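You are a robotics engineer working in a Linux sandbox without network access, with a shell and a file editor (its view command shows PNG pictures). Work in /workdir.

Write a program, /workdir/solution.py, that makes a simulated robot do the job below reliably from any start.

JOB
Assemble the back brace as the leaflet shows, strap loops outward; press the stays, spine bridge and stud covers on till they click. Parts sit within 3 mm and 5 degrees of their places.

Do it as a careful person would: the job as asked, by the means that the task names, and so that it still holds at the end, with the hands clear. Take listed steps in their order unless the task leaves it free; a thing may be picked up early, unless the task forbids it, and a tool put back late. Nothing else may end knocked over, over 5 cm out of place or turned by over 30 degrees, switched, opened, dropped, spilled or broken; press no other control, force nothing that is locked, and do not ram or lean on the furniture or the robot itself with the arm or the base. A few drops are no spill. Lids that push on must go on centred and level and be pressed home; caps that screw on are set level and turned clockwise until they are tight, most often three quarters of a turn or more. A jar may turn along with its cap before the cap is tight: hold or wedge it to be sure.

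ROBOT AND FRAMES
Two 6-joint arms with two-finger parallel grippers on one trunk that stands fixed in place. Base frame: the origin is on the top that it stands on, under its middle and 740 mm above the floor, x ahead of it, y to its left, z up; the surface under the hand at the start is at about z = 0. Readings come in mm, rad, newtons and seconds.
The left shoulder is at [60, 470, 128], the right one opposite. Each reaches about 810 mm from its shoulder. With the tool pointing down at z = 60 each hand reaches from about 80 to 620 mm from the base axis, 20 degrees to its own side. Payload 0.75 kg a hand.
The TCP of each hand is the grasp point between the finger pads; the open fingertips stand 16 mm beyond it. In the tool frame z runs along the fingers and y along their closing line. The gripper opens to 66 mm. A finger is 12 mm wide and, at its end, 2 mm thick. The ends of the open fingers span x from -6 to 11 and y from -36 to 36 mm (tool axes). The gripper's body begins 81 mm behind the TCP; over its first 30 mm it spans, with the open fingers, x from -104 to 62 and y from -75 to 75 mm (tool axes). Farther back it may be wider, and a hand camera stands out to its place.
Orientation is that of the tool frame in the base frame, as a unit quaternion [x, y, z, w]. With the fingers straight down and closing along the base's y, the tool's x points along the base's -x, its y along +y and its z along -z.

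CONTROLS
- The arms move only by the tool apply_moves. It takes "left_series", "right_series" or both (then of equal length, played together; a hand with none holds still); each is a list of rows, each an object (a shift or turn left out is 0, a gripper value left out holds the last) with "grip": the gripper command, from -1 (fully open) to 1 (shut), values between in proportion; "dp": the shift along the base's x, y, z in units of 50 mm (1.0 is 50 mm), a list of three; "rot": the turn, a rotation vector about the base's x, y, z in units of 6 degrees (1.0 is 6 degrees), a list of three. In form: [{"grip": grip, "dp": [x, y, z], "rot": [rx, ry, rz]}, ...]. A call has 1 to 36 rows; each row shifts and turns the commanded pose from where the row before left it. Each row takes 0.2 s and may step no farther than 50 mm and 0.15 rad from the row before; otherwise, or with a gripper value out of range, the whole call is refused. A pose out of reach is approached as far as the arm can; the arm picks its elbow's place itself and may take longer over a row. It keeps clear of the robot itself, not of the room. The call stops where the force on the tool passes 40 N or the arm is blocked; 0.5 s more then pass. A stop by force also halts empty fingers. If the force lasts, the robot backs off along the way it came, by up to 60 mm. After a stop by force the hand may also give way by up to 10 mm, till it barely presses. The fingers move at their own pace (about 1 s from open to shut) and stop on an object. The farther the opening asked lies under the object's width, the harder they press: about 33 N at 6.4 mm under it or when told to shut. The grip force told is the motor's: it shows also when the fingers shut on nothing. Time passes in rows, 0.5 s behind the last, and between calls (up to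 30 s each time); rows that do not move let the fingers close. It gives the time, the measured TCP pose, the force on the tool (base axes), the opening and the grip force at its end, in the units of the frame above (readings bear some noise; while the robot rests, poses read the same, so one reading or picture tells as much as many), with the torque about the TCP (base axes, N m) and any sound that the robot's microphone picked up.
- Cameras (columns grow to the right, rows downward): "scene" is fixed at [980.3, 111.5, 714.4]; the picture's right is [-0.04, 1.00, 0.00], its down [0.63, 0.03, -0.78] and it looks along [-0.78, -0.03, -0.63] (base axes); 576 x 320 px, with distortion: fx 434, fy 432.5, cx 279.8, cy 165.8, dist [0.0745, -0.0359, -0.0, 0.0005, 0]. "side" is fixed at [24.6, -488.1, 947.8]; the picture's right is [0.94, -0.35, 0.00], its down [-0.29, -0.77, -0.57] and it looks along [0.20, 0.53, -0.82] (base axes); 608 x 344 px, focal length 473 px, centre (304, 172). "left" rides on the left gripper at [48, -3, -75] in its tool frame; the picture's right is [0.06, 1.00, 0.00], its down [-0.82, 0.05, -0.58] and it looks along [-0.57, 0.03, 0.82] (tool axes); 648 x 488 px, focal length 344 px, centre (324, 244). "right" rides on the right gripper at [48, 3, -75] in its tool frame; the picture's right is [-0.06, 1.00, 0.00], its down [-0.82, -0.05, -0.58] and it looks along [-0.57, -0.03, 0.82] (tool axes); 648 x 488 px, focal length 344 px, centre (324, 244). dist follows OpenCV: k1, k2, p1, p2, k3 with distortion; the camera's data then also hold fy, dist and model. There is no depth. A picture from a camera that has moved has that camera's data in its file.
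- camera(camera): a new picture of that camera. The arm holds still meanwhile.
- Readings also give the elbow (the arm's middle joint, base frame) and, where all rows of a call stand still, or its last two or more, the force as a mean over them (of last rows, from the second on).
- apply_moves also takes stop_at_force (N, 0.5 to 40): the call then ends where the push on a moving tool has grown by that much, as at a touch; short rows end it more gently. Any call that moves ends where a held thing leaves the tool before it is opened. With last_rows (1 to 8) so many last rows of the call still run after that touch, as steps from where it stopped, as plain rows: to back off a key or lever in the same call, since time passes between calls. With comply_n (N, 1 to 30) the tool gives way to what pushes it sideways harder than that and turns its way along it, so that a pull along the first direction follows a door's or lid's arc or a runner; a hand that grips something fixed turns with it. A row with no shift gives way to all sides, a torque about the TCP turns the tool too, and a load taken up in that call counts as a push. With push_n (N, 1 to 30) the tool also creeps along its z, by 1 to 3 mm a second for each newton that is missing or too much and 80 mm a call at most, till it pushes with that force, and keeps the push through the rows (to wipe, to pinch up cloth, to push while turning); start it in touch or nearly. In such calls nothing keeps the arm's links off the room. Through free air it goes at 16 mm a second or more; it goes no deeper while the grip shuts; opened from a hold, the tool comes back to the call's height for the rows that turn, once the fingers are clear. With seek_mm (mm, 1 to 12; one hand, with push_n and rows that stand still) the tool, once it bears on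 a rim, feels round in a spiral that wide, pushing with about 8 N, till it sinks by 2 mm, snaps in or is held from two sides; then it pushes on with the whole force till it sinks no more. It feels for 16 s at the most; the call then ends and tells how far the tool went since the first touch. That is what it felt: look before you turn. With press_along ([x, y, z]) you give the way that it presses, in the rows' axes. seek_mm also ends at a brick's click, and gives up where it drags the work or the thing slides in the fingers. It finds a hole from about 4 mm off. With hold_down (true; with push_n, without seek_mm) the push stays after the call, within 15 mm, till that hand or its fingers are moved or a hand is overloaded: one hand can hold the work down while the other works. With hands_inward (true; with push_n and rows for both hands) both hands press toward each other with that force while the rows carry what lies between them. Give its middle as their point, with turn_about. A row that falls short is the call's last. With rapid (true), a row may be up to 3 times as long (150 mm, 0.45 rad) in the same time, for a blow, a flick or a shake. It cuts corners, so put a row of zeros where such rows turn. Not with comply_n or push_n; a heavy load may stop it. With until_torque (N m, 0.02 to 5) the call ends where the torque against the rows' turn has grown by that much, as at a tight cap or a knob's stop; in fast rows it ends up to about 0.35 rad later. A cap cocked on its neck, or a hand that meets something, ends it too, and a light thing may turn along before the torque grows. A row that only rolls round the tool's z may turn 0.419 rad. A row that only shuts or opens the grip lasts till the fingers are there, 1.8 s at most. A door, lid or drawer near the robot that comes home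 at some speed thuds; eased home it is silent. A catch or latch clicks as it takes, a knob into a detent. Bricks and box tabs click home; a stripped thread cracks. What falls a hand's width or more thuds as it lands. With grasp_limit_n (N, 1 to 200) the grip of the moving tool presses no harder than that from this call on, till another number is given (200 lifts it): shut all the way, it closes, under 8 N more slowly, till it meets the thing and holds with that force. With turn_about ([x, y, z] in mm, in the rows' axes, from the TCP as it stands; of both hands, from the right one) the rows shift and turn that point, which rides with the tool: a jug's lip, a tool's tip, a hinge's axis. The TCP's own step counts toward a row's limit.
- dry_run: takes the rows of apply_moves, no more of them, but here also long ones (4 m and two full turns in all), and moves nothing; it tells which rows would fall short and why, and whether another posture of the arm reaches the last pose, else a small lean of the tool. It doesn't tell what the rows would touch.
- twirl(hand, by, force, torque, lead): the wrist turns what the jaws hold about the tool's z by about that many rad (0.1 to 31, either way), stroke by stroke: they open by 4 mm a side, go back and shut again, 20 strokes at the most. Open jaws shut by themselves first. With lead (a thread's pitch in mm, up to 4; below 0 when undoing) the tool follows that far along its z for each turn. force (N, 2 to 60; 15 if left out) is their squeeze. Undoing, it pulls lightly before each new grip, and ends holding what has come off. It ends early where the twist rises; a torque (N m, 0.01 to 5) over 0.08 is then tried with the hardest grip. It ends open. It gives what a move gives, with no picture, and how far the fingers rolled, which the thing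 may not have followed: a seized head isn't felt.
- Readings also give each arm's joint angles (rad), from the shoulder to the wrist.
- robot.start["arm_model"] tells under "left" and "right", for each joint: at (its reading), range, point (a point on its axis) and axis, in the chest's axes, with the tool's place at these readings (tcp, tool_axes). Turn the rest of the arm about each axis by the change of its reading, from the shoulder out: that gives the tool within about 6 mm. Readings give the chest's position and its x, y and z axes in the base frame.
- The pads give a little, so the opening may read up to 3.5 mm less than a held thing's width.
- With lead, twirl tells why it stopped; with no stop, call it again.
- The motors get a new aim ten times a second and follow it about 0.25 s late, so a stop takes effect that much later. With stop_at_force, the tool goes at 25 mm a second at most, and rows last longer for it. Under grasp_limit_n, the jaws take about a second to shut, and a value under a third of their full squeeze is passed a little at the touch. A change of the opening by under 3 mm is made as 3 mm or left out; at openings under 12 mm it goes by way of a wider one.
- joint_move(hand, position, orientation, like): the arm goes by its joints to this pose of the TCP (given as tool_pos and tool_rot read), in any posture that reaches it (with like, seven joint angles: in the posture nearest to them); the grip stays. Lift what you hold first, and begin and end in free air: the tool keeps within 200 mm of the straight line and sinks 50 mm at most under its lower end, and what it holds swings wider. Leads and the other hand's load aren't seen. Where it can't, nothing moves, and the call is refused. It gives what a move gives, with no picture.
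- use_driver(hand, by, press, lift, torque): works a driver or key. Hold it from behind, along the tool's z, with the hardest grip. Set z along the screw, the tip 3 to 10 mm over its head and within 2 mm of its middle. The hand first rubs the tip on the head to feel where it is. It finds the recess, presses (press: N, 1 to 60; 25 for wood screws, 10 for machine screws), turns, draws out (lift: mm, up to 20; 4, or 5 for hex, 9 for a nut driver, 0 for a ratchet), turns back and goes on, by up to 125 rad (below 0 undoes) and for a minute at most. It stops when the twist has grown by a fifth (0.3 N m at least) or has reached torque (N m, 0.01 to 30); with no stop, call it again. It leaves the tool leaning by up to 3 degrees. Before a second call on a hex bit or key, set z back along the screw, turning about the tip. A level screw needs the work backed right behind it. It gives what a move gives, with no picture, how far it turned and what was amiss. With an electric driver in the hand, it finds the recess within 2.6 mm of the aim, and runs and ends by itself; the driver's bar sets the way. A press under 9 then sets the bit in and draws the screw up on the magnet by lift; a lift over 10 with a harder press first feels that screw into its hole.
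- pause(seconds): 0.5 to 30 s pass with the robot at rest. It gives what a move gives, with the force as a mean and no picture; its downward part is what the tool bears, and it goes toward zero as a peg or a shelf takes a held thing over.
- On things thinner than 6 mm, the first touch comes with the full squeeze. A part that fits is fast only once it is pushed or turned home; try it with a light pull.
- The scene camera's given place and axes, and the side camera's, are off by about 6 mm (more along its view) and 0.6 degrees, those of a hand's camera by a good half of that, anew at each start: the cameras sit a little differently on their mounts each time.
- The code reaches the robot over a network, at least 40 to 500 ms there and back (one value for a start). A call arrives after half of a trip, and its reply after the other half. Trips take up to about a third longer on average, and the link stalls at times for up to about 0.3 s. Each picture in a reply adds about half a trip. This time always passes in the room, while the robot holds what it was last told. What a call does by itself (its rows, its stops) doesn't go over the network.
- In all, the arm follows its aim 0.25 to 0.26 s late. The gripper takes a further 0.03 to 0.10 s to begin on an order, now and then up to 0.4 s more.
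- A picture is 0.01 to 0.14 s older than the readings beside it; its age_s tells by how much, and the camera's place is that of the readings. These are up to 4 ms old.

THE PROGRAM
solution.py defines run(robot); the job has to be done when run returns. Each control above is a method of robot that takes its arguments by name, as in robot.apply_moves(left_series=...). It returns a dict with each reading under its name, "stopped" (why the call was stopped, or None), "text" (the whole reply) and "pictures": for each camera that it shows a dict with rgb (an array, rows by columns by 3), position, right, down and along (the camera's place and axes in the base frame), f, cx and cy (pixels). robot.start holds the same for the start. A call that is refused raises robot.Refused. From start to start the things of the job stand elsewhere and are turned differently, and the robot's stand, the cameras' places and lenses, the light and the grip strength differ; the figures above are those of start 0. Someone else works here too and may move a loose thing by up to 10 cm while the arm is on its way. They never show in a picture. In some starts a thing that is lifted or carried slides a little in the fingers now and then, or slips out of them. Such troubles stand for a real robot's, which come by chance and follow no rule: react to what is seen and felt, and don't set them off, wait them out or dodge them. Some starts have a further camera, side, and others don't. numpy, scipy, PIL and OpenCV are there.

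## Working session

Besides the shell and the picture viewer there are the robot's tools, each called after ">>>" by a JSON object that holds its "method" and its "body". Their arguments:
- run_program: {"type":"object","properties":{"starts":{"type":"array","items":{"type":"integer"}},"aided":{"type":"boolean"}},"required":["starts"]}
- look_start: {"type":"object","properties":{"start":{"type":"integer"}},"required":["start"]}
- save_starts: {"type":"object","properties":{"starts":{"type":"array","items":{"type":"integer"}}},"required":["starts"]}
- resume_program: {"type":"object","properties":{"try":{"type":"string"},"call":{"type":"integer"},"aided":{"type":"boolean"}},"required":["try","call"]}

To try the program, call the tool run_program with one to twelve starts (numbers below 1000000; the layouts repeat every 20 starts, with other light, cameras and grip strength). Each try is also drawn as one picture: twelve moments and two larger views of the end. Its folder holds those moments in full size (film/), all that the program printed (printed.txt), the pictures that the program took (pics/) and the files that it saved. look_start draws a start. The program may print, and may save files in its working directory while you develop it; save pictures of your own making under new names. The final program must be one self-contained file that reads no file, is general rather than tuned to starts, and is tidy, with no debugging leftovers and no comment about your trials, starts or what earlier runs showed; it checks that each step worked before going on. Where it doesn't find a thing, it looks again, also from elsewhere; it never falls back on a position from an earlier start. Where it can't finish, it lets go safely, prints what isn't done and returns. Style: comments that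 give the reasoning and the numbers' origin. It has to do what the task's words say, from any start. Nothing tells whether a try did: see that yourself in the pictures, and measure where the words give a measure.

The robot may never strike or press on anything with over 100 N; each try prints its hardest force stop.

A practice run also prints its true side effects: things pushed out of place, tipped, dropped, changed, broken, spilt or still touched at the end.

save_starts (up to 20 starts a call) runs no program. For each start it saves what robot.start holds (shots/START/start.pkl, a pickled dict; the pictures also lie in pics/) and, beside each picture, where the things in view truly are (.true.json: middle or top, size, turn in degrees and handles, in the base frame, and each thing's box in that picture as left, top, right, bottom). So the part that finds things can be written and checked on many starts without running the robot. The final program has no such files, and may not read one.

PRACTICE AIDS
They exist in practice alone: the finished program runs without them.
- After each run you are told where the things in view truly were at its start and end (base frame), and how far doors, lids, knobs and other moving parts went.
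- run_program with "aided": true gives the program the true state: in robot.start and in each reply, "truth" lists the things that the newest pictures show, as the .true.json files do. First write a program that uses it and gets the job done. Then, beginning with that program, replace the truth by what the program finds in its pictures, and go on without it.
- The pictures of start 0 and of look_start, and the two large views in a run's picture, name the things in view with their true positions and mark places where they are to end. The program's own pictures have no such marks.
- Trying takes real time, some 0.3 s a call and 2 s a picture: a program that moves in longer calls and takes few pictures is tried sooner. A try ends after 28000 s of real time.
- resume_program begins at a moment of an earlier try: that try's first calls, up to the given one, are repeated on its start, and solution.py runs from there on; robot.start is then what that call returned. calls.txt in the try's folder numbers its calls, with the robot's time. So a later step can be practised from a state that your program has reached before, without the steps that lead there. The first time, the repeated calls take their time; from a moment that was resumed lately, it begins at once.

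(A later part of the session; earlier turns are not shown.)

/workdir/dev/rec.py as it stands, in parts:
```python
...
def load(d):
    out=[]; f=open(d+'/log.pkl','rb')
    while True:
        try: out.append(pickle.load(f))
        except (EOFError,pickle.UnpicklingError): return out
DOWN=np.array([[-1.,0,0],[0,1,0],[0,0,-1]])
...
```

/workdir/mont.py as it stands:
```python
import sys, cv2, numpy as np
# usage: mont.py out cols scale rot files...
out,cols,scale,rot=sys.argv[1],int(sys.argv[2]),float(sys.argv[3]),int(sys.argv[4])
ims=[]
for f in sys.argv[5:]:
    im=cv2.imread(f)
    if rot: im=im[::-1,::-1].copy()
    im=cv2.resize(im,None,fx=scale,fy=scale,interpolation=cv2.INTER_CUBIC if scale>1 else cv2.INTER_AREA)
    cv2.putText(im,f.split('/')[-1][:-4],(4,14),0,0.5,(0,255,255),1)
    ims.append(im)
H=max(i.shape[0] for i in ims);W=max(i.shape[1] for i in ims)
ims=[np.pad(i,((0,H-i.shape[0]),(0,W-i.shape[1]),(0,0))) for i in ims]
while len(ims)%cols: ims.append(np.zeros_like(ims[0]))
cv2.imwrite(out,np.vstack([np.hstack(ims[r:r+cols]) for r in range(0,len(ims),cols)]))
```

>>> {"method": "run_program", "body": {"starts": [0,6], "aided": true}}

```text
start 0: the program ran to its end; ended at 183 s after 145 calls; force stops 0; side effects: none; picture: runs/004_start0/film.png
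truly, at the start (base frame, mm): pulley carrier middle [405.0, -128.0, 24.0], turned -90.0 degrees; lace pulley middle [171.0, 56.0, 4.0], turned 90.0 degrees; lace pulley middle [262.0, -242.0, 13.0], turned -96.0 degrees; lace pulley middle [116.0, -140.0, 4.0], turned -172.0 degrees; pulley cover middle [405.0, -215.0, 24.0], turned -90.0 degrees; pulley carrier middle [405.0, 222.0, 24.0], turned -90.0 degrees; lace pulley middle [190.0, -180.0, 13.0], turned 22.0 degrees; lace pulley middle [207.0, -47.0, 13.0], turned 158.0 degrees; lace pulley middle [123.0, -76.0, 4.0], turned -83.0 degrees; pulley cover middle [287.0, -298.0, 20.0], turned -103.0 degrees; short stay middle [405.0, 376.0, 21.0], turned -90.0 degrees; long stay middle [405.0, 420.0, 21.0], turned -90.0 degrees; long stay middle [405.0, 332.0, 21.0], turned -90.0 degrees; short stay middle [405.0, 288.0, 21.0], turned -90.0 degrees; stud cover middle [153.0, 215.0, 6.0], turned 79.0 degrees; stud cover middle [291.0, 339.0, 15.0], turned -84.0 degrees
truly, at the end (base frame, mm): pulley carrier middle [405.0, -128.0, 24.0], turned -90.0 degrees; lace pulley middle [171.0, 56.0, 4.0], turned 90.0 degrees; lace pulley middle [262.0, -242.0, 13.0], turned -96.0 degrees; lace pulley middle [116.0, -140.0, 4.0], turned -172.0 degrees; pulley cover middle [405.0, -215.0, 24.0], turned -90.0 degrees; pulley carrier middle [405.0, 222.0, 24.0], turned -90.0 degrees; lace pulley middle [190.0, -180.0, 13.0], turned 22.0 degrees; lace pulley middle [207.0, -47.0, 13.0], turned 158.0 degrees; lace pulley middle [123.0, -76.0, 4.0], turned -83.0 degrees; pulley cover middle [287.0, -298.0, 20.0], turned -103.0 degrees; short stay middle [405.0, 376.0, 21.0], turned -90.0 degrees; long stay middle [405.0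, 420.0, 21.0], turned -90.0 degrees; long stay middle [405.0, 332.0, 21.0], turned -90.0 degrees; short stay middle [405.0, 288.0, 21.0], turned -90.0 degrees; stud cover middle [153.0, 215.0, 6.0], turned 79.0 degrees; stud cover middle [291.0, 339.0, 15.0], turned -84.0 degrees
-1 66.0 0.2
-0.6 52.9 0.1
-0.2 40.0 0.0
0.2 25.9 0.0
0.6 13.0 0.2
1 0.0 26.1
t: 182.4
left_tool_pos: [372.2, 133.4, 102.6]
left_tool_rot: [0.007, 0.997, 0.004, 0.078]
left_force: [-1.0, 0.7, 0.2]
left_mean force: [-0.35, 0.8, 0.61]
left_ft_torque: [0.04, 0.03, -0.02]
left_grip_width: 65.5
left_grip_force: 0.0
left_joint angles: [0.876, 0.333, 0.0, 1.55, -0.134, 1.166, 0.909]
left_elbow: [159.2, 350.9, 392.0]
right_tool_pos: [247.9, -381.6, 268.1]
right_tool_rot: [0.001, 1.0, 0.007, 0.001]
right_force: [-0.6, 0.5, 0.9]
right_mean force: [-0.05, 0.05, 0.07]
right_ft_torque: [0.02, 0.0, 0.02]
right_grip_width: 66.0
right_grip_force: 0.0
right_joint angles: [0.428, -0.494, 0.0, 1.906, 0.012, 1.723, 0.431]
right_elbow: [-21.8, -506.9, 420.1]
chest position: [0.2, 0.1, 128.0]
chest axes: [[1.0, 0.0, 0.0], [0.0, 1.0, 0.0], [0.0, 0.0, 1.0]]

start 6: the program ran to its end; ended at 147 s after 145 calls; force stops 0; side effects: none; picture: runs/004_start6/film.png
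truly, at the start (base frame, mm): pulley carrier middle [405.0, -228.0, 24.0], turned -90.0 degrees; lace pulley middle [160.0, -108.0, 4.0], turned -154.0 degrees; lace pulley middle [189.0, -320.0, 13.0], turned 143.0 degrees; lace pulley middle [223.0, -250.0, 13.0], turned -169.0 degrees; pulley cover middle [405.0, -315.0, 24.0], turned -90.0 degrees; pulley carrier middle [405.0, 122.0, 24.0], turned -90.0 degrees; lace pulley middle [282.0, -202.0, 13.0], turned -166.0 degrees; lace pulley middle [148.0, -258.0, 4.0], turned 145.0 degrees; lace pulley middle [148.0, -176.0, 4.0], turned 85.0 degrees; pulley cover middle [405.0, -390.0, 24.0], turned -90.0 degrees; short stay middle [405.0, 276.0, 21.0], turned -90.0 degrees; long stay middle [405.0, 320.0, 21.0], turned -90.0 degrees; long stay middle [405.0, 232.0, 21.0], turned -90.0 degrees; short stay middle [405.0, 188.0, 21.0], turned -90.0 degrees; stud cover middle [279.0, 232.0, 15.0], turned 73.0 degrees; stud cover middle [233.0, 91.0, 15.0], turned 133.0 degrees
truly, at the end (base frame, mm): pulley carrier middle [405.0, -228.0, 24.0], turned -90.0 degrees; lace pulley middle [160.0, -108.0, 4.0], turned -154.0 degrees; lace pulley middle [189.0, -320.0, 13.0], turned 143.0 degrees; lace pulley middle [223.0, -250.0, 13.0], turned -169.0 degrees; pulley cover middle [405.0, -315.0, 24.0], turned -90.0 degrees; pulley carrier middle [405.0, 122.0, 24.0], turned -90.0 degrees; lace pulley middle [282.0, -202.0, 13.0], turned -166.0 degrees; lace pulley middle [148.0, -258.0, 4.0], turned 145.0 degrees; lace pulley middle [148.0, -176.0, 4.0], turned 85.0 degrees; pulley cover middle [405.0, -390.0, 24.0], turned -90.0 degrees; short stay middle [405.0, 276.0, 21.0], turned -90.0 degrees; long stay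 middle [405.0, 320.0, 21.0], turned -90.0 degrees; long stay middle [405.0, 232.0, 21.0], turned -90.0 degrees; short stay middle [405.0, 188.0, 21.0], turned -90.0 degrees; stud cover middle [279.0, 232.0, 15.0], turned 73.0 degrees; stud cover middle [233.0, 91.0, 15.0], turned 133.0 degrees
-1 66.0 0.0
-0.6 53.0 0.0
-0.2 40.0 0.1
0.2 26.0 0.1
0.6 13.0 0.0
1 0.0 25.5
t: 146.7
left_tool_pos: [249.6, 380.1, 267.0]
left_tool_rot: [-0.001, 1.0, -0.01, 0.001]
left_force: [-0.1, -0.2, 0.4]
left_mean force: [0.0, 0.02, 0.0]
left_ft_torque: [0.0, -0.01, 0.01]
left_grip_width: 66.0
left_grip_force: 0.1
left_joint angles: [0.428, -0.49, 0.0, 1.908, 0.016, 1.716, 0.431]
left_elbow: [-21.0, 506.9, 421.0]
right_tool_pos: [372.1, -146.4, 99.4]
right_tool_rot: [0.005, 0.997, 0.001, 0.076]
right_force: [1.1, 1.3, -0.7]
right_mean force: [1.81, 2.1, -0.55]
right_ft_torque: [-0.03, 0.01, -0.02]
right_grip_width: 66.0
right_grip_force: 0.1
right_joint angles: [0.853, 0.302, 0.0, 1.609, -0.124, 1.133, 0.909]
right_elbow: [155.9, -360.0, 396.9]
chest position: [-0.0, 0.1, 127.8]
chest axes: [[1.0, 0.0, 0.0], [0.0, 1.0, 0.0], [0.0, 0.0, 1.0]]
```

```bash
cd /workdir; ls runs; cat runs/*_start6/printed.txt
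```

```text
002_start1
003_start0
004_start0
004_start6
-1 66.0 0.0
-0.6 53.0 0.0
-0.2 40.0 0.1
0.2 26.0 0.1
0.6 13.0 0.0
1 0.0 25.5
t: 146.7
left_tool_pos: [249.6, 380.1, 267.0]
left_tool_rot: [-0.001, 1.0, -0.01, 0.001]
left_force: [-0.1, -0.2, 0.4]
left_mean force: [0.0, 0.02, 0.0]
left_ft_torque: [0.0, -0.01, 0.01]
left_grip_width: 66.0
left_grip_force: 0.1
left_joint angles: [0.428, -0.49, 0.0, 1.908, 0.016, 1.716, 0.431]
left_elbow: [-21.0, 506.9, 421.0]
right_tool_pos: [372.1, -146.4, 99.4]
right_tool_rot: [0.005, 0.997, 0.001, 0.076]
right_force: [1.1, 1.3, -0.7]
right_mean force: [1.81, 2.1, -0.55]
right_ft_torque: [-0.03, 0.01, -0.02]
right_grip_width: 66.0
right_grip_force: 0.1
right_joint angles: [0.853, 0.302, 0.0, 1.609, -0.124, 1.133, 0.909]
right_elbow: [155.9, -360.0, 396.9]
chest position: [-0.0, 0.1, 127.8]
chest axes: [[1.0, 0.0, 0.0], [0.0, 1.0, 0.0], [0.0, 0.0, 1.0]]
```

```bash
cd /workdir; cat > dev/kin.py <<'E'
import numpy as np
from scipy.spatial.transform import Rotation as Rot
IDX=[0,1,3,4,5,6]
def rodr(w):
    t=np.linalg.norm(w)
    if t<1e-12: return np.eye(3)
    k=w/t; K=np.array([[0,-k[2],k[1]],[k[2],0,-k[0]],[-k[1],k[0],0]])
    return np.eye(3)+np.sin(t)*K+(1-np.cos(t))*K@K
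def logr(R): return Rot.from_matrix(R).as_rotvec()
class Kin:
    def __init__(s,m):
        s.at=np.array(m['at'])[IDX]; s.pt=np.array(m['point'])[IDX]+[0,0,128]; s.ax=np.array(m['axis'])[IDX]
        s.ax/=np.linalg.norm(s.ax,axis=1)[:,None]
        s.p=np.array(m['tcp'])+[0,0,128.]; U,_,V=np.linalg.svd(np.array(m['tool_axes']).T); s.R=U@V
    def fk(s,q,full=False):
        R=np.eye(3); t=np.zeros(3); A=[];P=[]
        for i in range(6):
            A.append(R@s.ax[i]); P.append(R@s.pt[i]+t)
            Ri=rodr(s.ax[i]*(q[i]-s.at[i])); t=t+R@(s.pt[i]-Ri@s.pt[i]); R=R@Ri
        p=R@s.p+t; A=np.array(A);P=np.array(P)
        if full: return p,R@s.R,np.vstack([np.cross(A,p-P).T,A.T]),A,P
        return p,R@s.R
    def ik(s,p,R,q):
        q=q.copy()
        for _ in range(30):
            p0,R0,J,_,_=s.fk(q,True); e=np.r_[p-p0,logr(R@R0.T)]
            d=np.linalg.solve(J,e); q+=d*min(1,0.3/np.abs(d).max()) if np.abs(d).max()>0 else 0
            if np.abs(d).max()<1e-7: break
        return q
E
cat > /tmp/q.py <<'E'
import sys; sys.path.insert(0,'dev')
from rec import *; from kin import *
np.set_printoptions(precision=1,suppress=True,linewidth=200)
for d,h in [('runs/004_start0','left'),('runs/004_start6','right')]:
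    L=load(d); s=L[0][2]; K=Kin(s['arm_model'][h])
    p=np.array(s[h+'_tool_pos']); R=Rot.from_quat(s[h+'_tool_rot']).as_matrix(); qp=None
    for i,(n,kw,r) in enumerate(L):
        if h+'_joint angles' not in r: continue
        for row in kw.get(h+'_series',[]):
            p=p+np.array(row.get('dp',[0,0,0]))*50; R=rodr(np.radians(6)*np.array(row.get('rot',[0,0,0])))@R
        q=np.array(r[h+'_joint angles'])[IDX]; pf,Rf,J,_,_=K.fk(q,True); qc=K.ik(p,R,q)
        J[:3]/=1000; tau=J.T@np.r_[r[h+'_force'],r[h+'_ft_torque']]
        if qp is not None and (i%3==0 and i<70 or i>115) and h=='left' or (h=='right' and 14<i<50): print(i,'fkerr',pf-r[h+'_tool_pos'],'dq',((q-qp)*1000).round(0),'q-qc',(q-qc)*1000,'tau*10',tau*10)
        qp=q
E
python3 /tmp/q.py
```

```text
3 fkerr [ 0.5  0.1 -0.4] dq [ 162.  311.   39.   -3. -368.  171.] q-qc [ -0.4 -13.6  28.5  -0.7 -11.    4.4] tau*10 [-0.8 11.8 20.8 -0.2 10.7 -0.3]
9 fkerr [-0.6 -0.3 -0.4] dq [ 0.  2. -1.  2.  5.  0.] q-qc [ 3.6 -8.6 21.5 -3.7 -8.   9.4] tau*10 [-0.2 -2.1 15.5 -0.1 12.5 -0.1]
15 fkerr [-0.4 -0.1 -0.9] dq [0. 2. 0. 2. 4. 0.] q-qc [ 3.6 -6.6 19.5 -0.7 -6.   9.4] tau*10 [-0.9  3.3 16.3 -0.5 10.9 -0.3]
18 fkerr [ 0.2  0.2 -0.1] dq [ -91.    2.  126.  -66. -176.  -51.] q-qc [ 1.4 13.6  5.   2.7 -5.   5. ] tau*10 [  3.3   2.1 -15.5   0.7 -13.8   0.4]
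24 fkerr [-0.2 -0.3 -0.1] dq [ 258.  -26.  104. -377. -205.  445.] q-qc [ 3.5 -0.9 15.3  0.  -4.3  1.8] tau*10 [  3.9  -3.6 -19.   -1.8 -10.7  -0.2]
30 fkerr [-0.3 -0.3  0.3] dq [ -54.   22.  -57.  144.  101. -892.] q-qc [-3.4  1.9 -0.2 21.1 23.5 -9.3] tau*10 [ 2.3  3.8 17.5 -0.3 10.8  0.4]
36 fkerr [ 0.1 -0.1  0.5] dq [ 223.  -51.   67. -318.  166.  358.] q-qc [-15.5  19.3  -7.2  28.6  16.7 -27.3] tau*10 [ -3.1  -3.3 -16.5  -0.9 -10.8  -0.6]
42 fkerr [ 0.   0.4 -0.4] dq [ -23.  -84.  244. -121. -271.    7.] q-qc [  5.8  45.1 -44.8   5.6  61.9  -7.2] tau*10 [  3.9   2.  -16.3   0.3 -14.1  -0.7]
48 fkerr [ 0.2  0.5 -0.3] dq [-103.   72.  -40.  236.   91. 1404.] q-qc [ -2.3  35.2 -24.6  16.6  29.2 -15. ] tau*10 [  1.7   0.  -17.   -0.  -13.5  -0.9]
54 fkerr [-0.  -0.3  0.8] dq [ -35.  -68.  122.  115. -169.  707.] q-qc [ 17.1  28.1 -18.6 -28.7  21.1  17.5] tau*10 [  1.4   1.1 -15.9   0.4 -12.2  -0.5]
60 fkerr [-0.1 -0.2 -0.5] dq [ 138.   96.  -68.    7.  -52. -388.] q-qc [-2.9 -9.4 23.6 -7.8 -9.2  7.9] tau*10 [-2.6  4.7 17.1 -0.9 11.5  0.7]
66 fkerr [-0.1 -0.4 -0. ] dq [   49.    51.  -138.  -115.   255. -1468.] q-qc [ -1.5  33.6 -39.6  -1.2  53.7   7.5] tau*10 [ -0.5  -4.2 -12.2   0.2  -6.6   0.3]
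117 fkerr [ 0.  -0.3  0. ] dq [  0. -14.  49. -11. -47.  78.] q-qc [11.5  9.1  6.9  1.5 -2.1 -4. ] tau*10 [  6.4  -0.3 -15.1   1.8 -10.6  -0.3]
118 fkerr [-0.2 -0.2  0.4] dq [  0.  -2. -14.  -2.  -5. -17.] q-qc [ 9.3 -5.7 19.7  1.8 -0.3  8.9] tau*10 [2.4 4.3 9.  2.6 5.  0.8]
119 fkerr [0.6 0.  0.4] dq [ -2.  26. -52.  -5.  77.  -2.] q-qc [  5.6 -13.9  21.1   5.4  -8.4   1.5] tau*10 [-3.2  8.2 20.2  0.8 10.9  0.2]
120 fkerr [-0.1  0.  -0.4] dq [  9.   2.  45.   0. -82.  11.] q-qc [-2.8 19.  -7.   0.2  7.3 -6.1] tau*10 [  3.7   2.3 -12.   -0.4  -9.2  -0.7]
121 fkerr [-0.5 -0.4  0.5] dq [ 2. -4. -3. -3.  8. 40.] q-qc [ 3.6  8.3 20.8  3.6 -9.8 -8.4] tau*10 [ 4.2  7.1  3.8  1.6 -0.7 -0.9]
122 fkerr [-0.  -0.6  0.6] dq [  0.   0. -37.  15.  65. -56.] q-qc [  5.5  -7.7  21.4  -0.3 -12.3   8.1] tau*10 [-0.4  4.2 12.9  0.5  7.1  0.4]
124 fkerr [ 0.1 -0.2 -0. ] dq [-28.  18. -28.  41.   9. -40.] q-qc [ 6.5 -8.4 19.4 -0.9 -8.2  8.8] tau*10 [-1.9  5.5 20.8  0.7 12.9  0.7]
125 fkerr [-0.3  0.2 -0.4] dq [ 16.   0.  18. -23. -16.  12.] q-qc [-0.  12.9  1.3  5.6 -1.1 -2.7] tau*10 [  0.5  -0.3 -13.9  -0.8 -10.   -0.6]
126 fkerr [ 0.  -0.1  0. ] dq [  0. -14.  14.  -4. -40.   7.] q-qc [ 8.6 17.8 -4.6  5.4  4.  -3.7] tau*10 [ -0.7  -2.8 -18.9  -1.6 -12.1  -0.3]
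127 fkerr [-0.2  0.3 -0.5] dq [  0. -12.  21.  -8.  -5. -40.] q-qc [ 9.3 12.1  3.4  4.2 -3.4 13.2] tau*10 [  0.    1.3 -13.5  -0.1 -10.3   0.6]
128 fkerr [-0.1  0.1 -0.4] dq [ 0.  0. -9.  0. 21. 56.] q-qc [ -2.   -4.9  20.8   1.1  -2.6 -11.6] tau*10 [-3.4  7.  15.9 -1.2  8.2 -0.6]
129 fkerr [ 0.4 -0.1 -0.3] dq [ -6.   0.  -7.  10.  -4. -20.] q-qc [ 6.6 -3.1 20.2  0.4 -4.3  8.9] tau*10 [-0.4  4.2 12.1  0.4  7.3  0.7]
131 fkerr [-0.2  0.  -0.3] dq [  0.   0.   5. -28.  -9.   0.] q-qc [  5.5 -10.4   8.9   4.6  -8.3  -2.8] tau*10 [ 0.6 -6.2 -6.2  0.1 -1.5 -0.3]
132 fkerr [-0.3  0.  -0. ] dq [  0. -11.  33.  21. -33.   4.] q-qc [ 5.7  9.4  6.3 -2.1 -5.  -1.7] tau*10 [  5.4  -1.7 -17.8  -0.  -11.9  -0.6]
133 fkerr [ 0.2 -0.4  0.5] dq [  0.   0. -31.   0.  26.   0.] q-qc [ 8.1 -9.  17.4  1.7 -7.6  2.7] tau*10 [ 3.1  5.1 16.   2.1  8.7 -0.2]
134 fkerr [ 0.2 -0.4  0.8] dq [  4.  19. -11. -16.   7.  45.] q-qc [ -1.2 -10.4  17.    0.9  -8.9  -3.7] tau*10 [-2.2  3.1 17.  -0.2 10.7 -0.5]
135 fkerr [-0.2  0.1 -0. ] dq [  3. -17.  39.   4. -22.   7.] q-qc [-1.1 15.8 -0.3 -2.4  2.8 -2. ] tau*10 [  2.5   1.  -17.   -0.9 -12.1  -0.8]
136 fkerr [0.2 0.3 0.2] dq [-19.  47. -70.   3.  35. -50.] q-qc [  9.6 -12.5  23.9  -2.8  -7.7  10.6] tau*10 [-3.5  4.9 18.5 -0.3 11.3  0.1]
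138 fkerr [0.1 0.2 0.2] dq [  9. -28.  54. -15. -25.  52.] q-qc [-1.9 16.9 -3.9  3.5  5.7 -4.5] tau*10 [  2.5  -2.5 -18.5   0.2 -11.8  -0.2]
139 fkerr [ 0.6  0.3 -0.3] dq [ 12.  -5.   4.  -6.   5. -21.] q-qc [ -2.   10.8  17.   -1.7 -11.2  11.9] tau*10 [-4.6  7.4 -0.5 -1.  -4.   0.6]
140 fkerr [ 0.3 -0.1  0.1] dq [  0. -19.  -7.  16.  51. -31.] q-qc [  9.7   9.6  23.5  -3.5 -11.9   9.4] tau*10 [ 2.2 13.1  5.3  1.5 -2.9  0.3]
141 fkerr [0.  0.2 0.1] dq [-17.  14. -48.  18.   9. -32.] q-qc [ 8.1 -1.3  8.2 -1.8  0.2  6. ] tau*10 [ 2.3  1.3 12.5  1.2  8.9  0.2]
142 fkerr [ 0.4  0.  -0.1] dq [ 21.   3.  34.  -6. -40.  44.] q-qc [-1.3 -7.1 -3.5  0.6  3.8 -4.5] tau*10 [-3.7 -7.6 -7.6 -2.3 -1.9 -0.7]
143 fkerr [ 0.3 -0.3 -0.2] dq [ 1.  2.  3. -1. -2.  2.] q-qc [-0.3 -5.1 -0.5 -0.4  1.8 -2.5] tau*10 [-1.9 -6.6 -1.9 -0.7  1.6  0.1]
144 fkerr [ 0.1  0.1 -0. ] dq [0. 0. 2. 0. 0. 0.] q-qc [-0.3 -5.1  1.5 -0.4  1.8 -2.5] tau*10 [ 2.1  0.8  3.4  0.8  2.4 -0.6]
145 fkerr [ 0.5 -0.2  0.1] dq [2. 3. 0. 0. 0. 1.] q-qc [ 1.7 -2.1  1.5 -0.4  1.8 -1.5] tau*10 [ 1.4 -0.1  3.3  0.5  2.7 -0.3]
15 fkerr [ 0.1 -0.2 -0.1] dq [0. 0. 0. 0. 0. 0.] q-qc [  1.  -10.1  17.5  -5.6  -6.4   3.9] tau*10 [-2.3  3.3  8.2 -1.1  4.7  0.2]
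16 fkerr [-0.1  0.5  0.6] dq [   0.   73. -337. -142.  178.   -2.] q-qc [ 6.7 -4.6 14.3  1.3 -3.6  4.8] tau*10 [-3.4  9.3 23.1  1.3 16.   0.6]
18 fkerr [-0.2  0.2  0.3] dq [ -96.    0.  129.  -64. -183.  -58.] q-qc [ 1.6 16.2 -3.1  4.4  1.   2.7] tau*10 [  6.1  -5.2 -21.3   1.4 -15.1   0.7]
20 fkerr [ 0.2 -0.3 -0. ] dq [-164.  -17.  172.  204.  -10. -197.] q-qc [ 2.2 10.8  3.7 -7.5 -8.6  8. ] tau*10 [  0.    0.5 -19.2  -0.1 -15.3   0.7]
22 fkerr [-0.2  0.2  0.5] dq [  77.  -93.  212.    4. -119.   70.] q-qc [-0.2  8.8  0.3 -3.5 -3.2 -1.2] tau*10 [ -0.8  -0.8 -18.7  -0.9 -12.7  -0.6]
24 fkerr [ 0.3 -0.2  0.3] dq [ 256.  -21.  103. -371. -215.  449.] q-qc [ 0.7  0.7  2.6  1.7 -0.7  0.9] tau*10 [  2.4  -4.7 -12.1  -0.9  -6.2  -0.3]
26 fkerr [0.1 0.3 0.7] dq [-125.  155. -286.   39.   84. -177.] q-qc [  5.4 -11.7  26.4  -8.1  -9.3  13.1] tau*10 [-5.8  7.7 20.3  1.1 12.   0.3]
28 fkerr [0.7 0.1 0.8] dq [ -229.  -157.   199.   352.   -30. -1157.] q-qc [-0.6 15.3 -4.6  9.5  1.3 -0.1] tau*10 [  2.7   0.8 -16.8   1.1 -12.2   0.2]
30 fkerr [0.1 0.4 0.4] dq [ -59.   27.  -56.  154.  110. -906.] q-qc [ -5.    5.9  -4.1  22.5  24.9 -11.3] tau*10 [ 3.9  8.4 23.1 -0.2 12.5  0.6]
32 fkerr [ 0.4 -0.2  0. ] dq [ 62. -14. -68.  52.  41.  58.] q-qc [-11.9  26.    1.5  17.7  25.3 -14. ] tau*10 [ 0.  11.8 10.1 -2.   1.9 -0.9]
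34 fkerr [ 0.5 -0.1  0.4] dq [-160.   87.    0.  128. -123. -244.] q-qc [ -7.7   0.6 -14.1  15.2  31.7 -10.7] tau*10 [  0.6  -9.9 -11.3   2.5  -3.8   0.3]
36 fkerr [0.  0.1 0.2] dq [ 227.  -42.   60. -327.  168.  371.] q-qc [-11.5  23.1 -15.1  24.7  19.9 -20.1] tau*10 [  3.8  -2.2 -17.2   1.5 -11.8  -0.5]
38 fkerr [0.1 0.  0.1] dq [  -7.  133. -336.  -10.  215. -785.] q-qc [  0.2  17.9 -22.5  14.9  45.   -1. ] tau*10 [-0.2  8.  22.4  0.3 14.5  0.6]
40 fkerr [ 0.2 -0.2  0.4] dq [ -23.   64. -111.  -14.   54. -806.] q-qc [  5.8  28.1 -42.8   0.6  62.6   7. ] tau*10 [ 2.8  7.3 20.5  1.2 14.3  0.5]
42 fkerr [-0.3  0.5  0.3] dq [ -24.  -77.  230. -119. -266.   -4.] q-qc [  4.8  47.8 -53.5  12.   64.9 -18. ] tau*10 [  3.8   2.  -17.9   0.3 -15.1  -0.5]
44 fkerr [-0.1  0.6 -0.5] dq [ 159.  -83.  180. -103. -125.  227.] q-qc [ -4.3  43.2 -49.5  20.4  59.9 -21.5] tau*10 [  1.5   1.4 -16.4  -1.4 -12.1  -0.6]
46 fkerr [-0.2  0.2 -0.2] dq [  26.   -7. -187.    7.  202.  -12.] q-qc [ -4.3  38.8 -32.4   9.7  55.   -7.9] tau*10 [3.6 6.7 9.4 2.6 3.8 0.2]
48 fkerr [ 0.1 -0.5  0.3] dq [-112.   68.  -36.  234.   89. 1391.] q-qc [ -4.   32.1 -27.7  19.6  30.5 -20.6] tau*10 [  2.5  -2.3 -19.7   0.4 -14.4  -0.5]
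```

```bash
cd /workdir; cat > /tmp/q.py <<'E'
import sys; sys.path.insert(0,'dev')
from rec import *; from kin import *
import matplotlib
E
python3 /tmp/q.py; cat > dev/plot.py <<'E'
import numpy as np, cv2
def panels(items,out,cols=3,W=420,H=300):
    """items: list of (title,[(x,y,style)])"""
    ims=[];C=[(200,0,0),(0,0,220),(0,150,0),(150,0,150),(0,140,200),(90,90,90)]
    for title,ser in items:
        im=np.full((H,W,3),255,np.uint8)
        X=np.concatenate([np.asarray(s[0],float) for s in ser]);Y=np.concatenate([np.asarray(s[1],float) for s in ser])
        x0,x1,y0,y1=X.min(),X.max(),Y.min(),Y.max(); x1+=1e-9;y1+=1e-9
        f=lambda x,y:(int(45+(x-x0)/(x1-x0)*(W-55)),int(H-22-(y-y0)/(y1-y0)*(H-45)))
        if y0<0<y1: cv2.line(im,f(x0,0),f(x1,0),(200,200,200))
        if x0<0<x1: cv2.line(im,f(0,y0),f(0,y1),(200,200,200))
        for k,s in enumerate(ser):
            P=[f(a,b) for a,b in zip(s[0],s[1])]
            for p in P: cv2.circle(im,p,2,C[k%6],-1)
            if len(s)>2: cv2.polylines(im,[np.array(P)],False,C[k%6])
        for t,p in((title,(50,14)),('%.3g'%y1,(2,28)),('%.3g'%y0,(2,H-22)),('%.3g'%x0,(45,H-6)),('%.3g'%x1,(W-45,H-6))): cv2.putText(im,t,p,0,0.42,(0,0,0))
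        cv2.rectangle(im,(0,0),(W-1,H-1),(150,150,150)); ims.append(im)
    while len(ims)%cols: ims.append(np.full((H,W,3),255,np.uint8))
    cv2.imwrite(out,np.vstack([np.hstack(ims[r:r+cols]) for r in range(0,len(ims),cols)]))
E
cat > /tmp/q.py <<'E'
import sys; sys.path.insert(0,'dev')
from rec import *; from kin import *; from plot import *
np.set_printoptions(precision=1,suppress=True,linewidth=200)
D=[]
for d,h in [('runs/004_start0','left'),('runs/004_start6','right')]:
    L=load(d); s=L[0][2]; K=Kin(s['arm_model'][h])
    p=np.array(s[h+'_tool_pos']); R=DOWN.copy(); qp=None; rows=[]
    for i,(n,kw,r) in enumerate(L):
        if h+'_joint angles' not in r: continue
        for row in kw.get(h+'_series',[]):
            p=p+np.array(row.get('dp',[0,0,0]))*50; R=rodr(np.radians(6)*np.array(row.get('rot',[0,0,0])))@R
        q=K.ik(np.array(r[h+'_tool_pos']),Rot.from_quat(r[h+'_tool_rot']).as_matrix(),np.array(r[h+'_joint angles'])[IDX]); pf,Rf,J,_,_=K.fk(q,True); qc=K.ik(p,R,q)
        J[:3]/=1000; tau=J.T@np.r_[r[h+'_force'],r[h+'_ft_torque']]
        if qp is not None and i>14: rows.append(np.r_[(q-qp)*1000,(q-qc)*1000,tau])
        if i<3 or i>141: print(i,(q-qc)*1000,pf-p)
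        qp=q
    D.append(np.array(rows))
panels([('j%d err vs dq'%j,[(np.clip(A[:,j],-80,80),A[:,6+j]) for A in D]) for j in range(6)]+[('j%d tau vs err'%j,[(A[:,6+j],A[:,12+j]) for A in D]) for j in range(6)],'/tmp/p.png')
E
python3 /tmp/q.py
```

```text
0 [ -0.2  14.9 -19.    0.4  25.4  -6.1] [-0.  0.  0.]
1 [ -0.9  14.3 -17.9   3.2  24.6  -4.5] [-0.3 -0.1 -0.1]
2 [ -1.1  14.  -17.6   3.2  24.6  -4.7] [-0.3  0.  -0.1]
142 [ -1.1   5.1 -24.5   3.8  33.9 -12.3] [ 0.3 -0.   4.4]
143 [ -1.1   6.3 -20.6   3.9  31.7 -11.8] [-0.2  0.5  2.7]
144 [ -0.5   7.5 -19.7   2.5  31.1 -12.6] [-0.3  0.6  1.9]
145 [  2.3  10.2 -18.8   1.1  32.3  -9.1] [-1.4  0.3  0.4]
0 [ -0.1  15.1 -20.8   0.2  27.   -6.1] [ 0.  0. -0.]
1 [  0.3  17.1 -23.5  -0.   30.5  -5.6] [-0.1  0.1  0. ]
2 [  0.3  17.1 -23.5  -0.   30.5  -5.6] [-0.1  0.1  0. ]
142 [ -0.7  25.9 -27.4   6.9  31.   -8.5] [ 0.4  1.3 -4.1]
143 [  0.3  22.1 -20.7   6.2  25.4  -6.8] [-0.4  1.  -4.3]
144 [  0.7  20.6 -19.1   6.2  25.4  -6.4] [-0.8  0.8 -4.1]
145 [  1.5  16.9 -18.2   6.4  28.   -8. ] [-1.5  0.5 -2.8]Traceback (most recent call last):
  File "/tmp/q.py", line 3, in <module>
    import matplotlib
ModuleNotFoundError: No module named 'matplotlib'
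```

View /tmp/p.png

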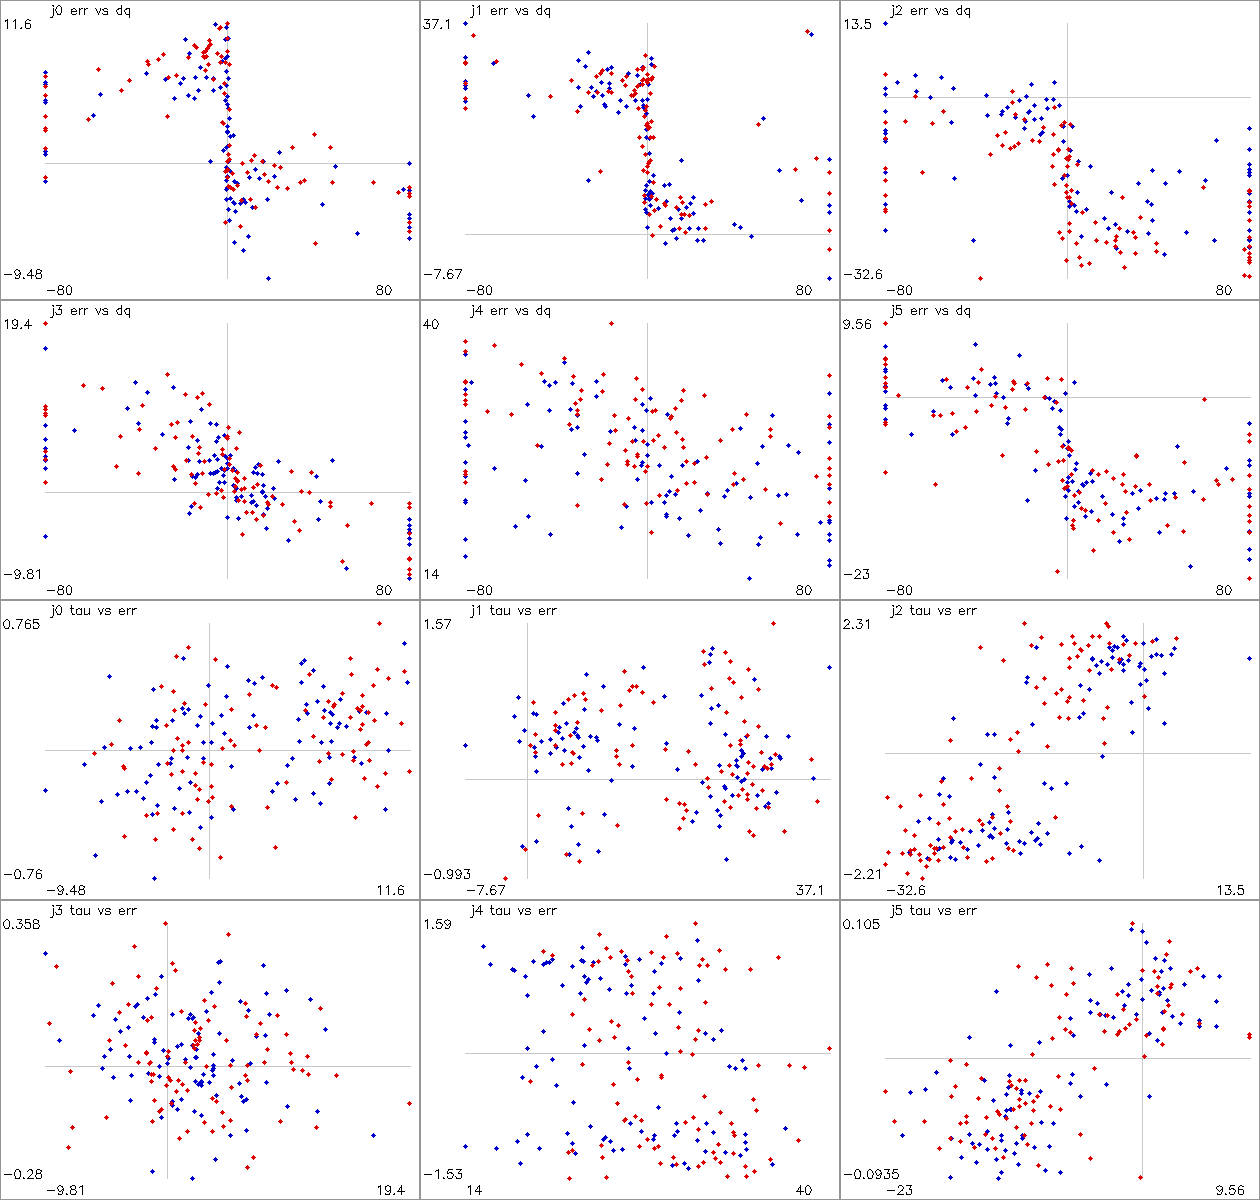

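```bash
cd /workdir; P=runs/004_start0/pics; python3 mont.py /tmp/a.png 6 0.5 0 $(ls $P/*_left.png | sed -n 2,37p)
```

```text
(no output)
```

View /tmp/a.png

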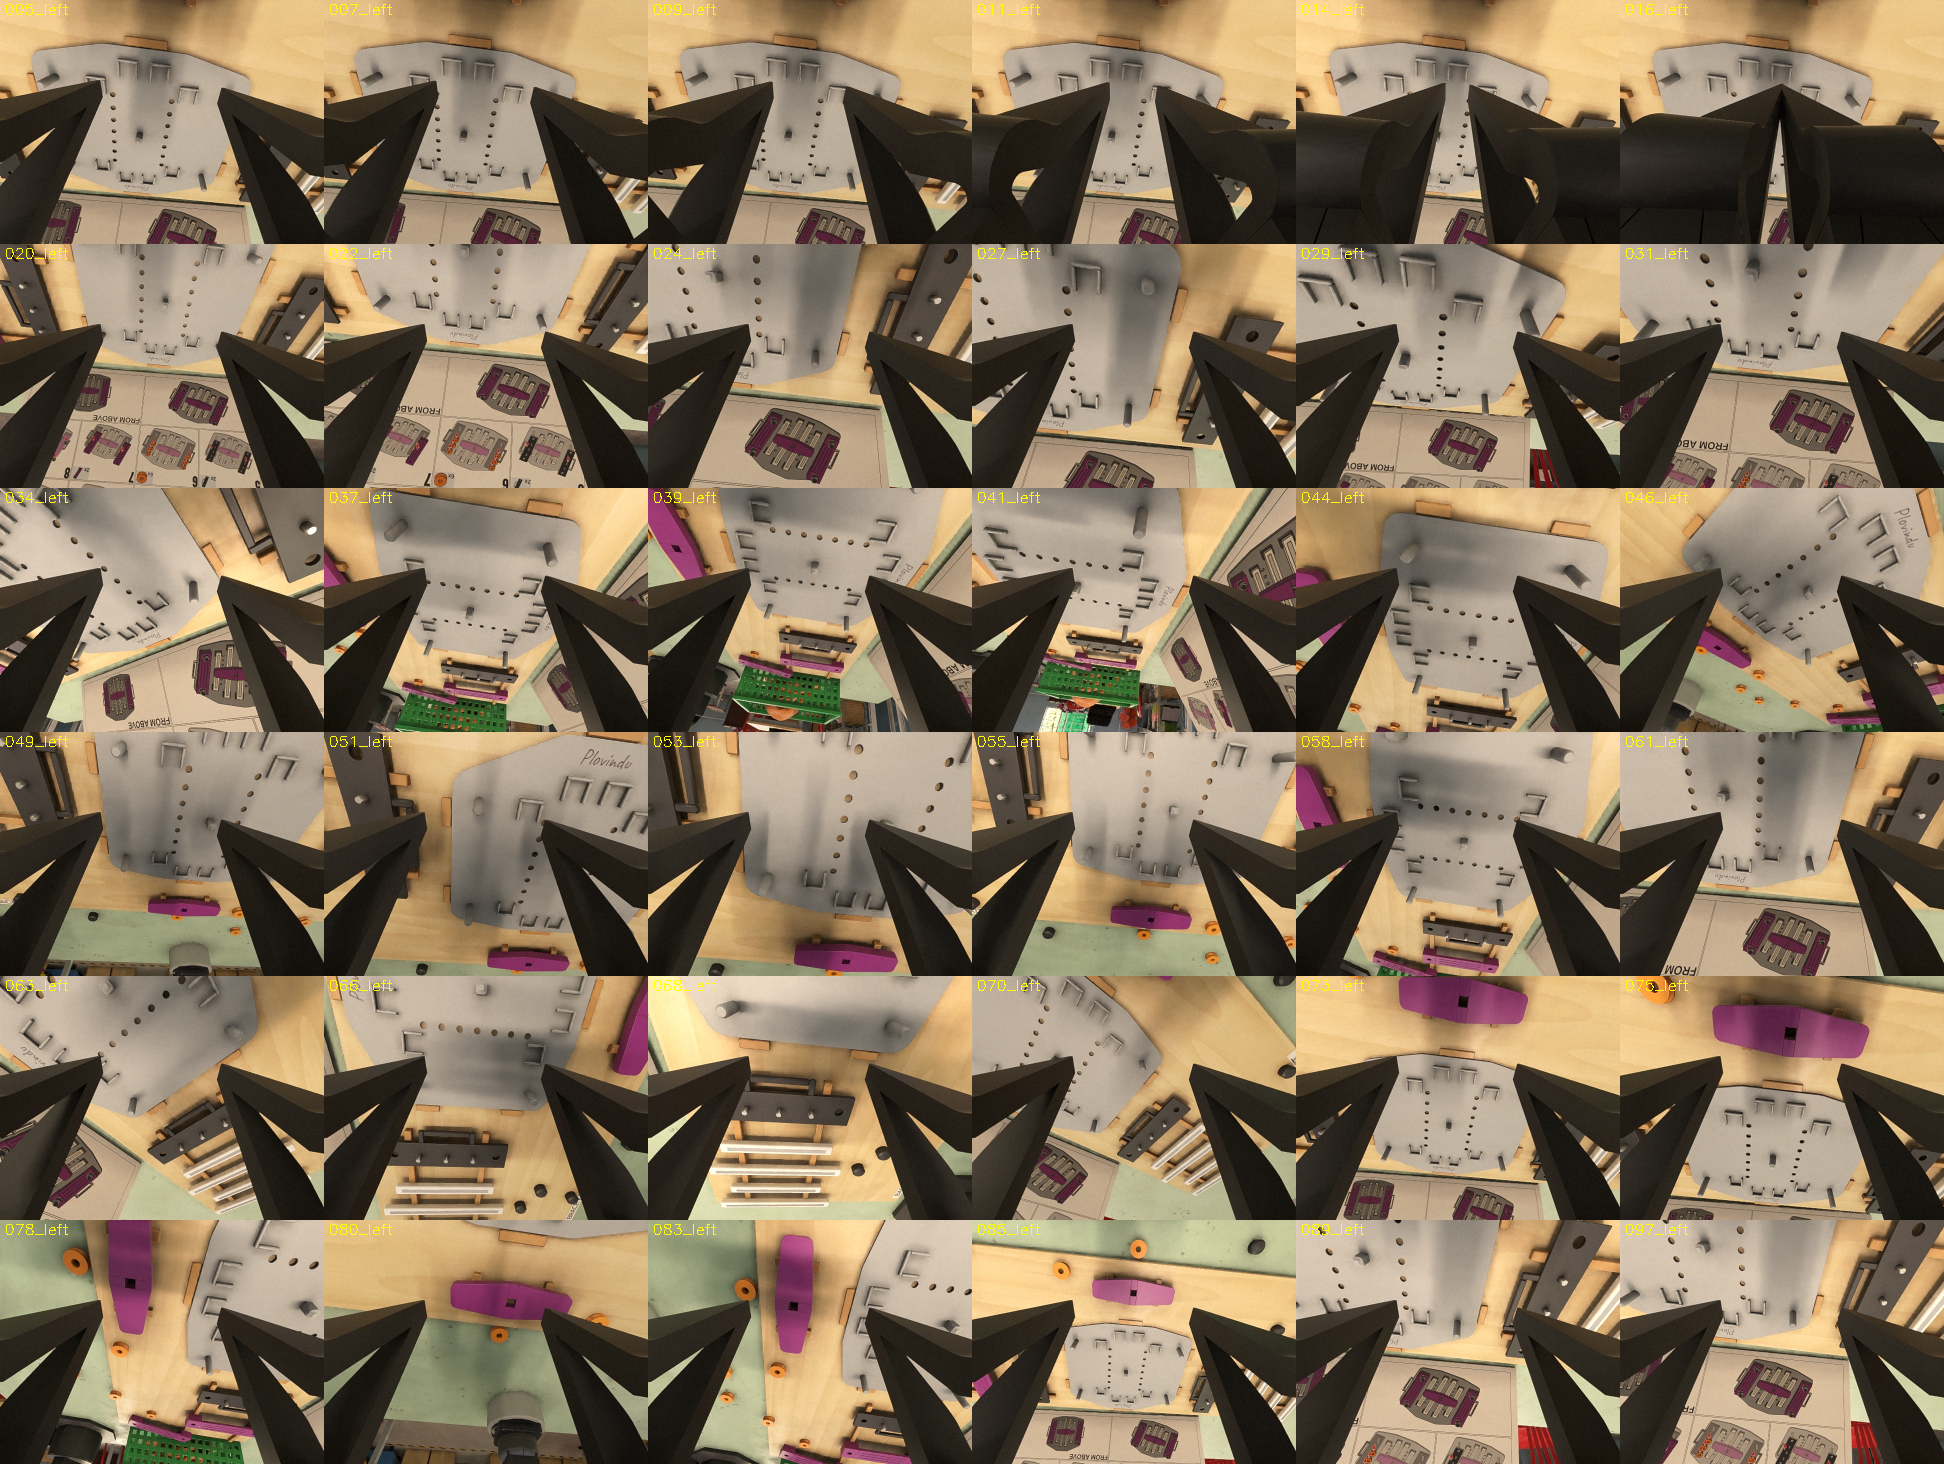

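```bash
cd /workdir; cat > dev/geo.py <<'E'
import json, numpy as np, cv2
def loadpic(path):
    j=json.load(open(path[:-4]+'.json')); im=cv2.imread(path)
    T=np.eye(4); T[:3,:3]=np.array([j['right'],j['down'],j['along']]).T
    U,_,V=np.linalg.svd(T[:3,:3]); T[:3,:3]=U@V; T[:3,3]=j['position']
    return im,T
F,CX,CY=344.,323.5,243.5
def proj(T,P):
    c=(np.asarray(P,float)-T[:3,3])@T[:3,:3]
    return c[...,:2]/c[...,2:]*F+[CX,CY]
def back(T,uv,z):
    uv=np.asarray(uv,float); d=np.concatenate([(uv-[CX,CY])/F,np.ones(uv.shape[:-1]+(1,))],-1)@T[:3,:3].T
    return T[:3,3]+d*((z-T[2,3])/d[...,2:])
def rect(im,T,z,xr,yr,s=4,grid=10):
    """image rows = x, cols = y"""
    X,Y=np.meshgrid(np.arange(xr[0],xr[1],1/s),np.arange(yr[0],yr[1],1/s),indexing='ij')
    uv=proj(T,np.stack([X,Y,np.full_like(X,z)],-1)).astype(np.float32)
    o=cv2.remap(im,uv[...,0],uv[...,1],cv2.INTER_CUBIC)
    if grid:
        for x in range(int(np.ceil(xr[0]/grid))*grid,int(xr[1]),grid):
            for y in range(int(np.ceil(yr[0]/grid))*grid,int(yr[1]),grid):
                cv2.circle(o,(int(round((y-yr[0])*s)),int(round((x-xr[0])*s))),1,(255,0,0),-1)
            cv2.putText(o,str(x),(0,int((x-xr[0])*s)+4),0,0.35,(255,0,0))
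        for y in range(int(np.ceil(yr[0]/grid))*grid,int(yr[1]),grid): cv2.putText(o,str(y),(int((y-yr[0])*s)-8,10),0,0.35,(255,0,0))
    return o
def holes(im):
    g=cv2.GaussianBlur(im,(0,0),0.7)[:,:,0].astype(np.float32)
    bg=cv2.morphologyEx(g,cv2.MORPH_CLOSE,cv2.getStructuringElement(cv2.MORPH_ELLIPSE,(31,31)))
    m=(g<0.72*bg).astype(np.uint8); out=[]
    for c in cv2.findContours(m,cv2.RETR_LIST,cv2.CHAIN_APPROX_NONE)[0]:
        if len(c)<10: continue
        (x,y),(a,b),_=cv2.fitEllipse(c); A=cv2.contourArea(c)
        if 12<A<500 and abs(A/(np.pi*a*b/4)-1)<0.08 and min(a,b)/max(a,b)>0.5: out.append((x,y,max(a,b)))
    return np.array(out).reshape(-1,3)
E
cat > /tmp/q.py <<'E'
import sys; sys.path.insert(0,'dev')
from geo import *
np.set_printoptions(precision=1,suppress=True,linewidth=200)
for f in ['runs/004_start0/pics/073_left.png','runs/004_start0/pics/005_left.png','runs/004_start0/pics/058_left.png','runs/004_start0/pics/055_left.png']:
    im,T=loadpic(f); H=holes(im); P=back(T,H[:,:2],12); P=P[(abs(P[:,0]-405)<80)&(abs(P[:,1]-47)<60)]; print(f); print(P[np.lexsort((P[:,0],P[:,1]>47))][:,:2].T)
E
python3 /tmp/q.py
```

```text
runs/004_start0/pics/073_left.png
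[[341.  358.6 375.9 393.6 411.4 429.6 448.  345.5 363.2 380.7 397.7 398.6 416.9 435.  453.8]
 [ 17.4  16.5  15.4  14.3  13.4  12.3  11.2  83.6  82.9  82.3  47.8  81.7  81.   80.5  79.9]]
runs/004_start0/pics/005_left.png
[[335.6 352.3 369.4 386.4 404.  421.6 439.2 340.2 357.1 374.3 389.7 391.8 409.4 427.3 445.6]
 [ 20.3  19.2  18.   16.7  15.6  14.4  13.   85.1  84.2  83.5  49.1  82.7  81.9  81.1  80.4]]
runs/004_start0/pics/058_left.png
[[335.5 350.9 366.3 382.1 397.9 413.9 430.1 337.9 353.5 369.3 382.2 385.1 401.2 417.5]
 [ 33.5  32.   30.6  29.1  27.7  26.2  24.6  94.6  93.3  92.2  59.3  91.1  90.   88.8]]
runs/004_start0/pics/055_left.png
[[339.2 386.8 402.9 419.1 435.5 341.4 357.4 373.3 389.7 405.9 422.6 439.4]
 [ 26.3  22.8  21.7  20.4  19.3  90.   89.2  88.3  87.5  86.5  85.6  84.7]]
```

```bash
cd /workdir; cat > dev/pnp0.py <<'E'
import sys,glob,pickle; sys.path.insert(0,'dev')
from geo import *; from kin import rodr,logr
from scipy.optimize import least_squares
np.set_printoptions(precision=2,suppress=True,linewidth=200)
def grid(a,b): return np.array([[i*a,s*b,0] for s in(-1,1) for i in range(-3,4)],float)
def mv(T,d):
    U=T.copy(); U[:3,:3]=rodr(d[3:6])@T[:3,:3]; U[:3,3]+=d[:3]; return U
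obs=[]
for run,h,py in[('runs/004_start0','left',47),('runs/004_start6','right',-53)]:
  for f in sorted(glob.glob(run+f'/pics/*_{h}.png')):
    im,T=loadpic(f); H=holes(im)
    if len(H)<8: continue
    P=back(T,H[:,:2],12)[:,:2]; best=None
    for sc in(15.5,16,16.5,17,17.5,18):
     for yaw in np.radians(np.arange(-6,6.1,1.5)):
      G=grid(sc,sc*32/17)[:,:2]@rodr(np.array([0,0,yaw]))[:2,:2].T
      for p in P:
        for g in G:
            c=p-g
            if np.hypot(c[0]-405,c[1]-py)>32: continue
            D=np.linalg.norm(G[:,None]+c-P[None],axis=2); s=np.maximum(0,1-(D.min(1)/3)**2).sum()-0.01*np.hypot(c[0]-395,c[1]-py)
            if best is None or s>best[0]: best=(s,D)
    if best is None: continue
    D=best[1]; k=np.where(D.min(1)<3)[0]
    if len(k)<9 or (k<7).sum()<3 or (k>=7).sum()<3: continue
    if not((0 in k or 7 in k) and (6 in k or 13 in k)): continue
    obs.append((f,T,k,H[D.argmin(1)[k],:2],py))
def res(x):
    G=grid(17,x[0]); return np.concatenate([(proj(mv(T,x[1+6*i:7+6*i]),G[k]+[405,py,12])-uv).ravel() for i,(f,T,k,uv,py) in enumerate(obs)])
r=least_squares(res,np.r_[32,np.zeros(6*len(obs))],loss='soft_l1',f_scale=0.3,x_scale='jac')
print(r.x[0],np.sqrt(np.mean(r.fun**2)),np.median(abs(r.fun)))
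out={}
for i,(f,T,k,uv,py) in enumerate(obs):
    d=r.x[1+6*i:7+6*i]; print(f[10:],len(k),d[:3],np.degrees(d[3:])); U=mv(T,d); U[:3,3]-=[405,py,0]; out[f]=U
pickle.dump(out,open('/tmp/pnp0.pkl','wb'))
E
python3 dev/pnp0.py
```

```text
Traceback (most recent call last):
  File "/workdir/dev/pnp0.py", line 11, in <module>
    im,T=loadpic(f); H=holes(im)
                       ~~~~~^^^^
  File "/workdir/dev/geo.py", line 33, in holes
    if 12<A<500 and abs(A/(np.pi*a*b/4)-1)<0.08 and min(a,b)/max(a,b)>0.5: out.append((x,y,max(a,b)))
                        ~^^~~~~~~~~~~~~
ZeroDivisionError: float division by zero
```

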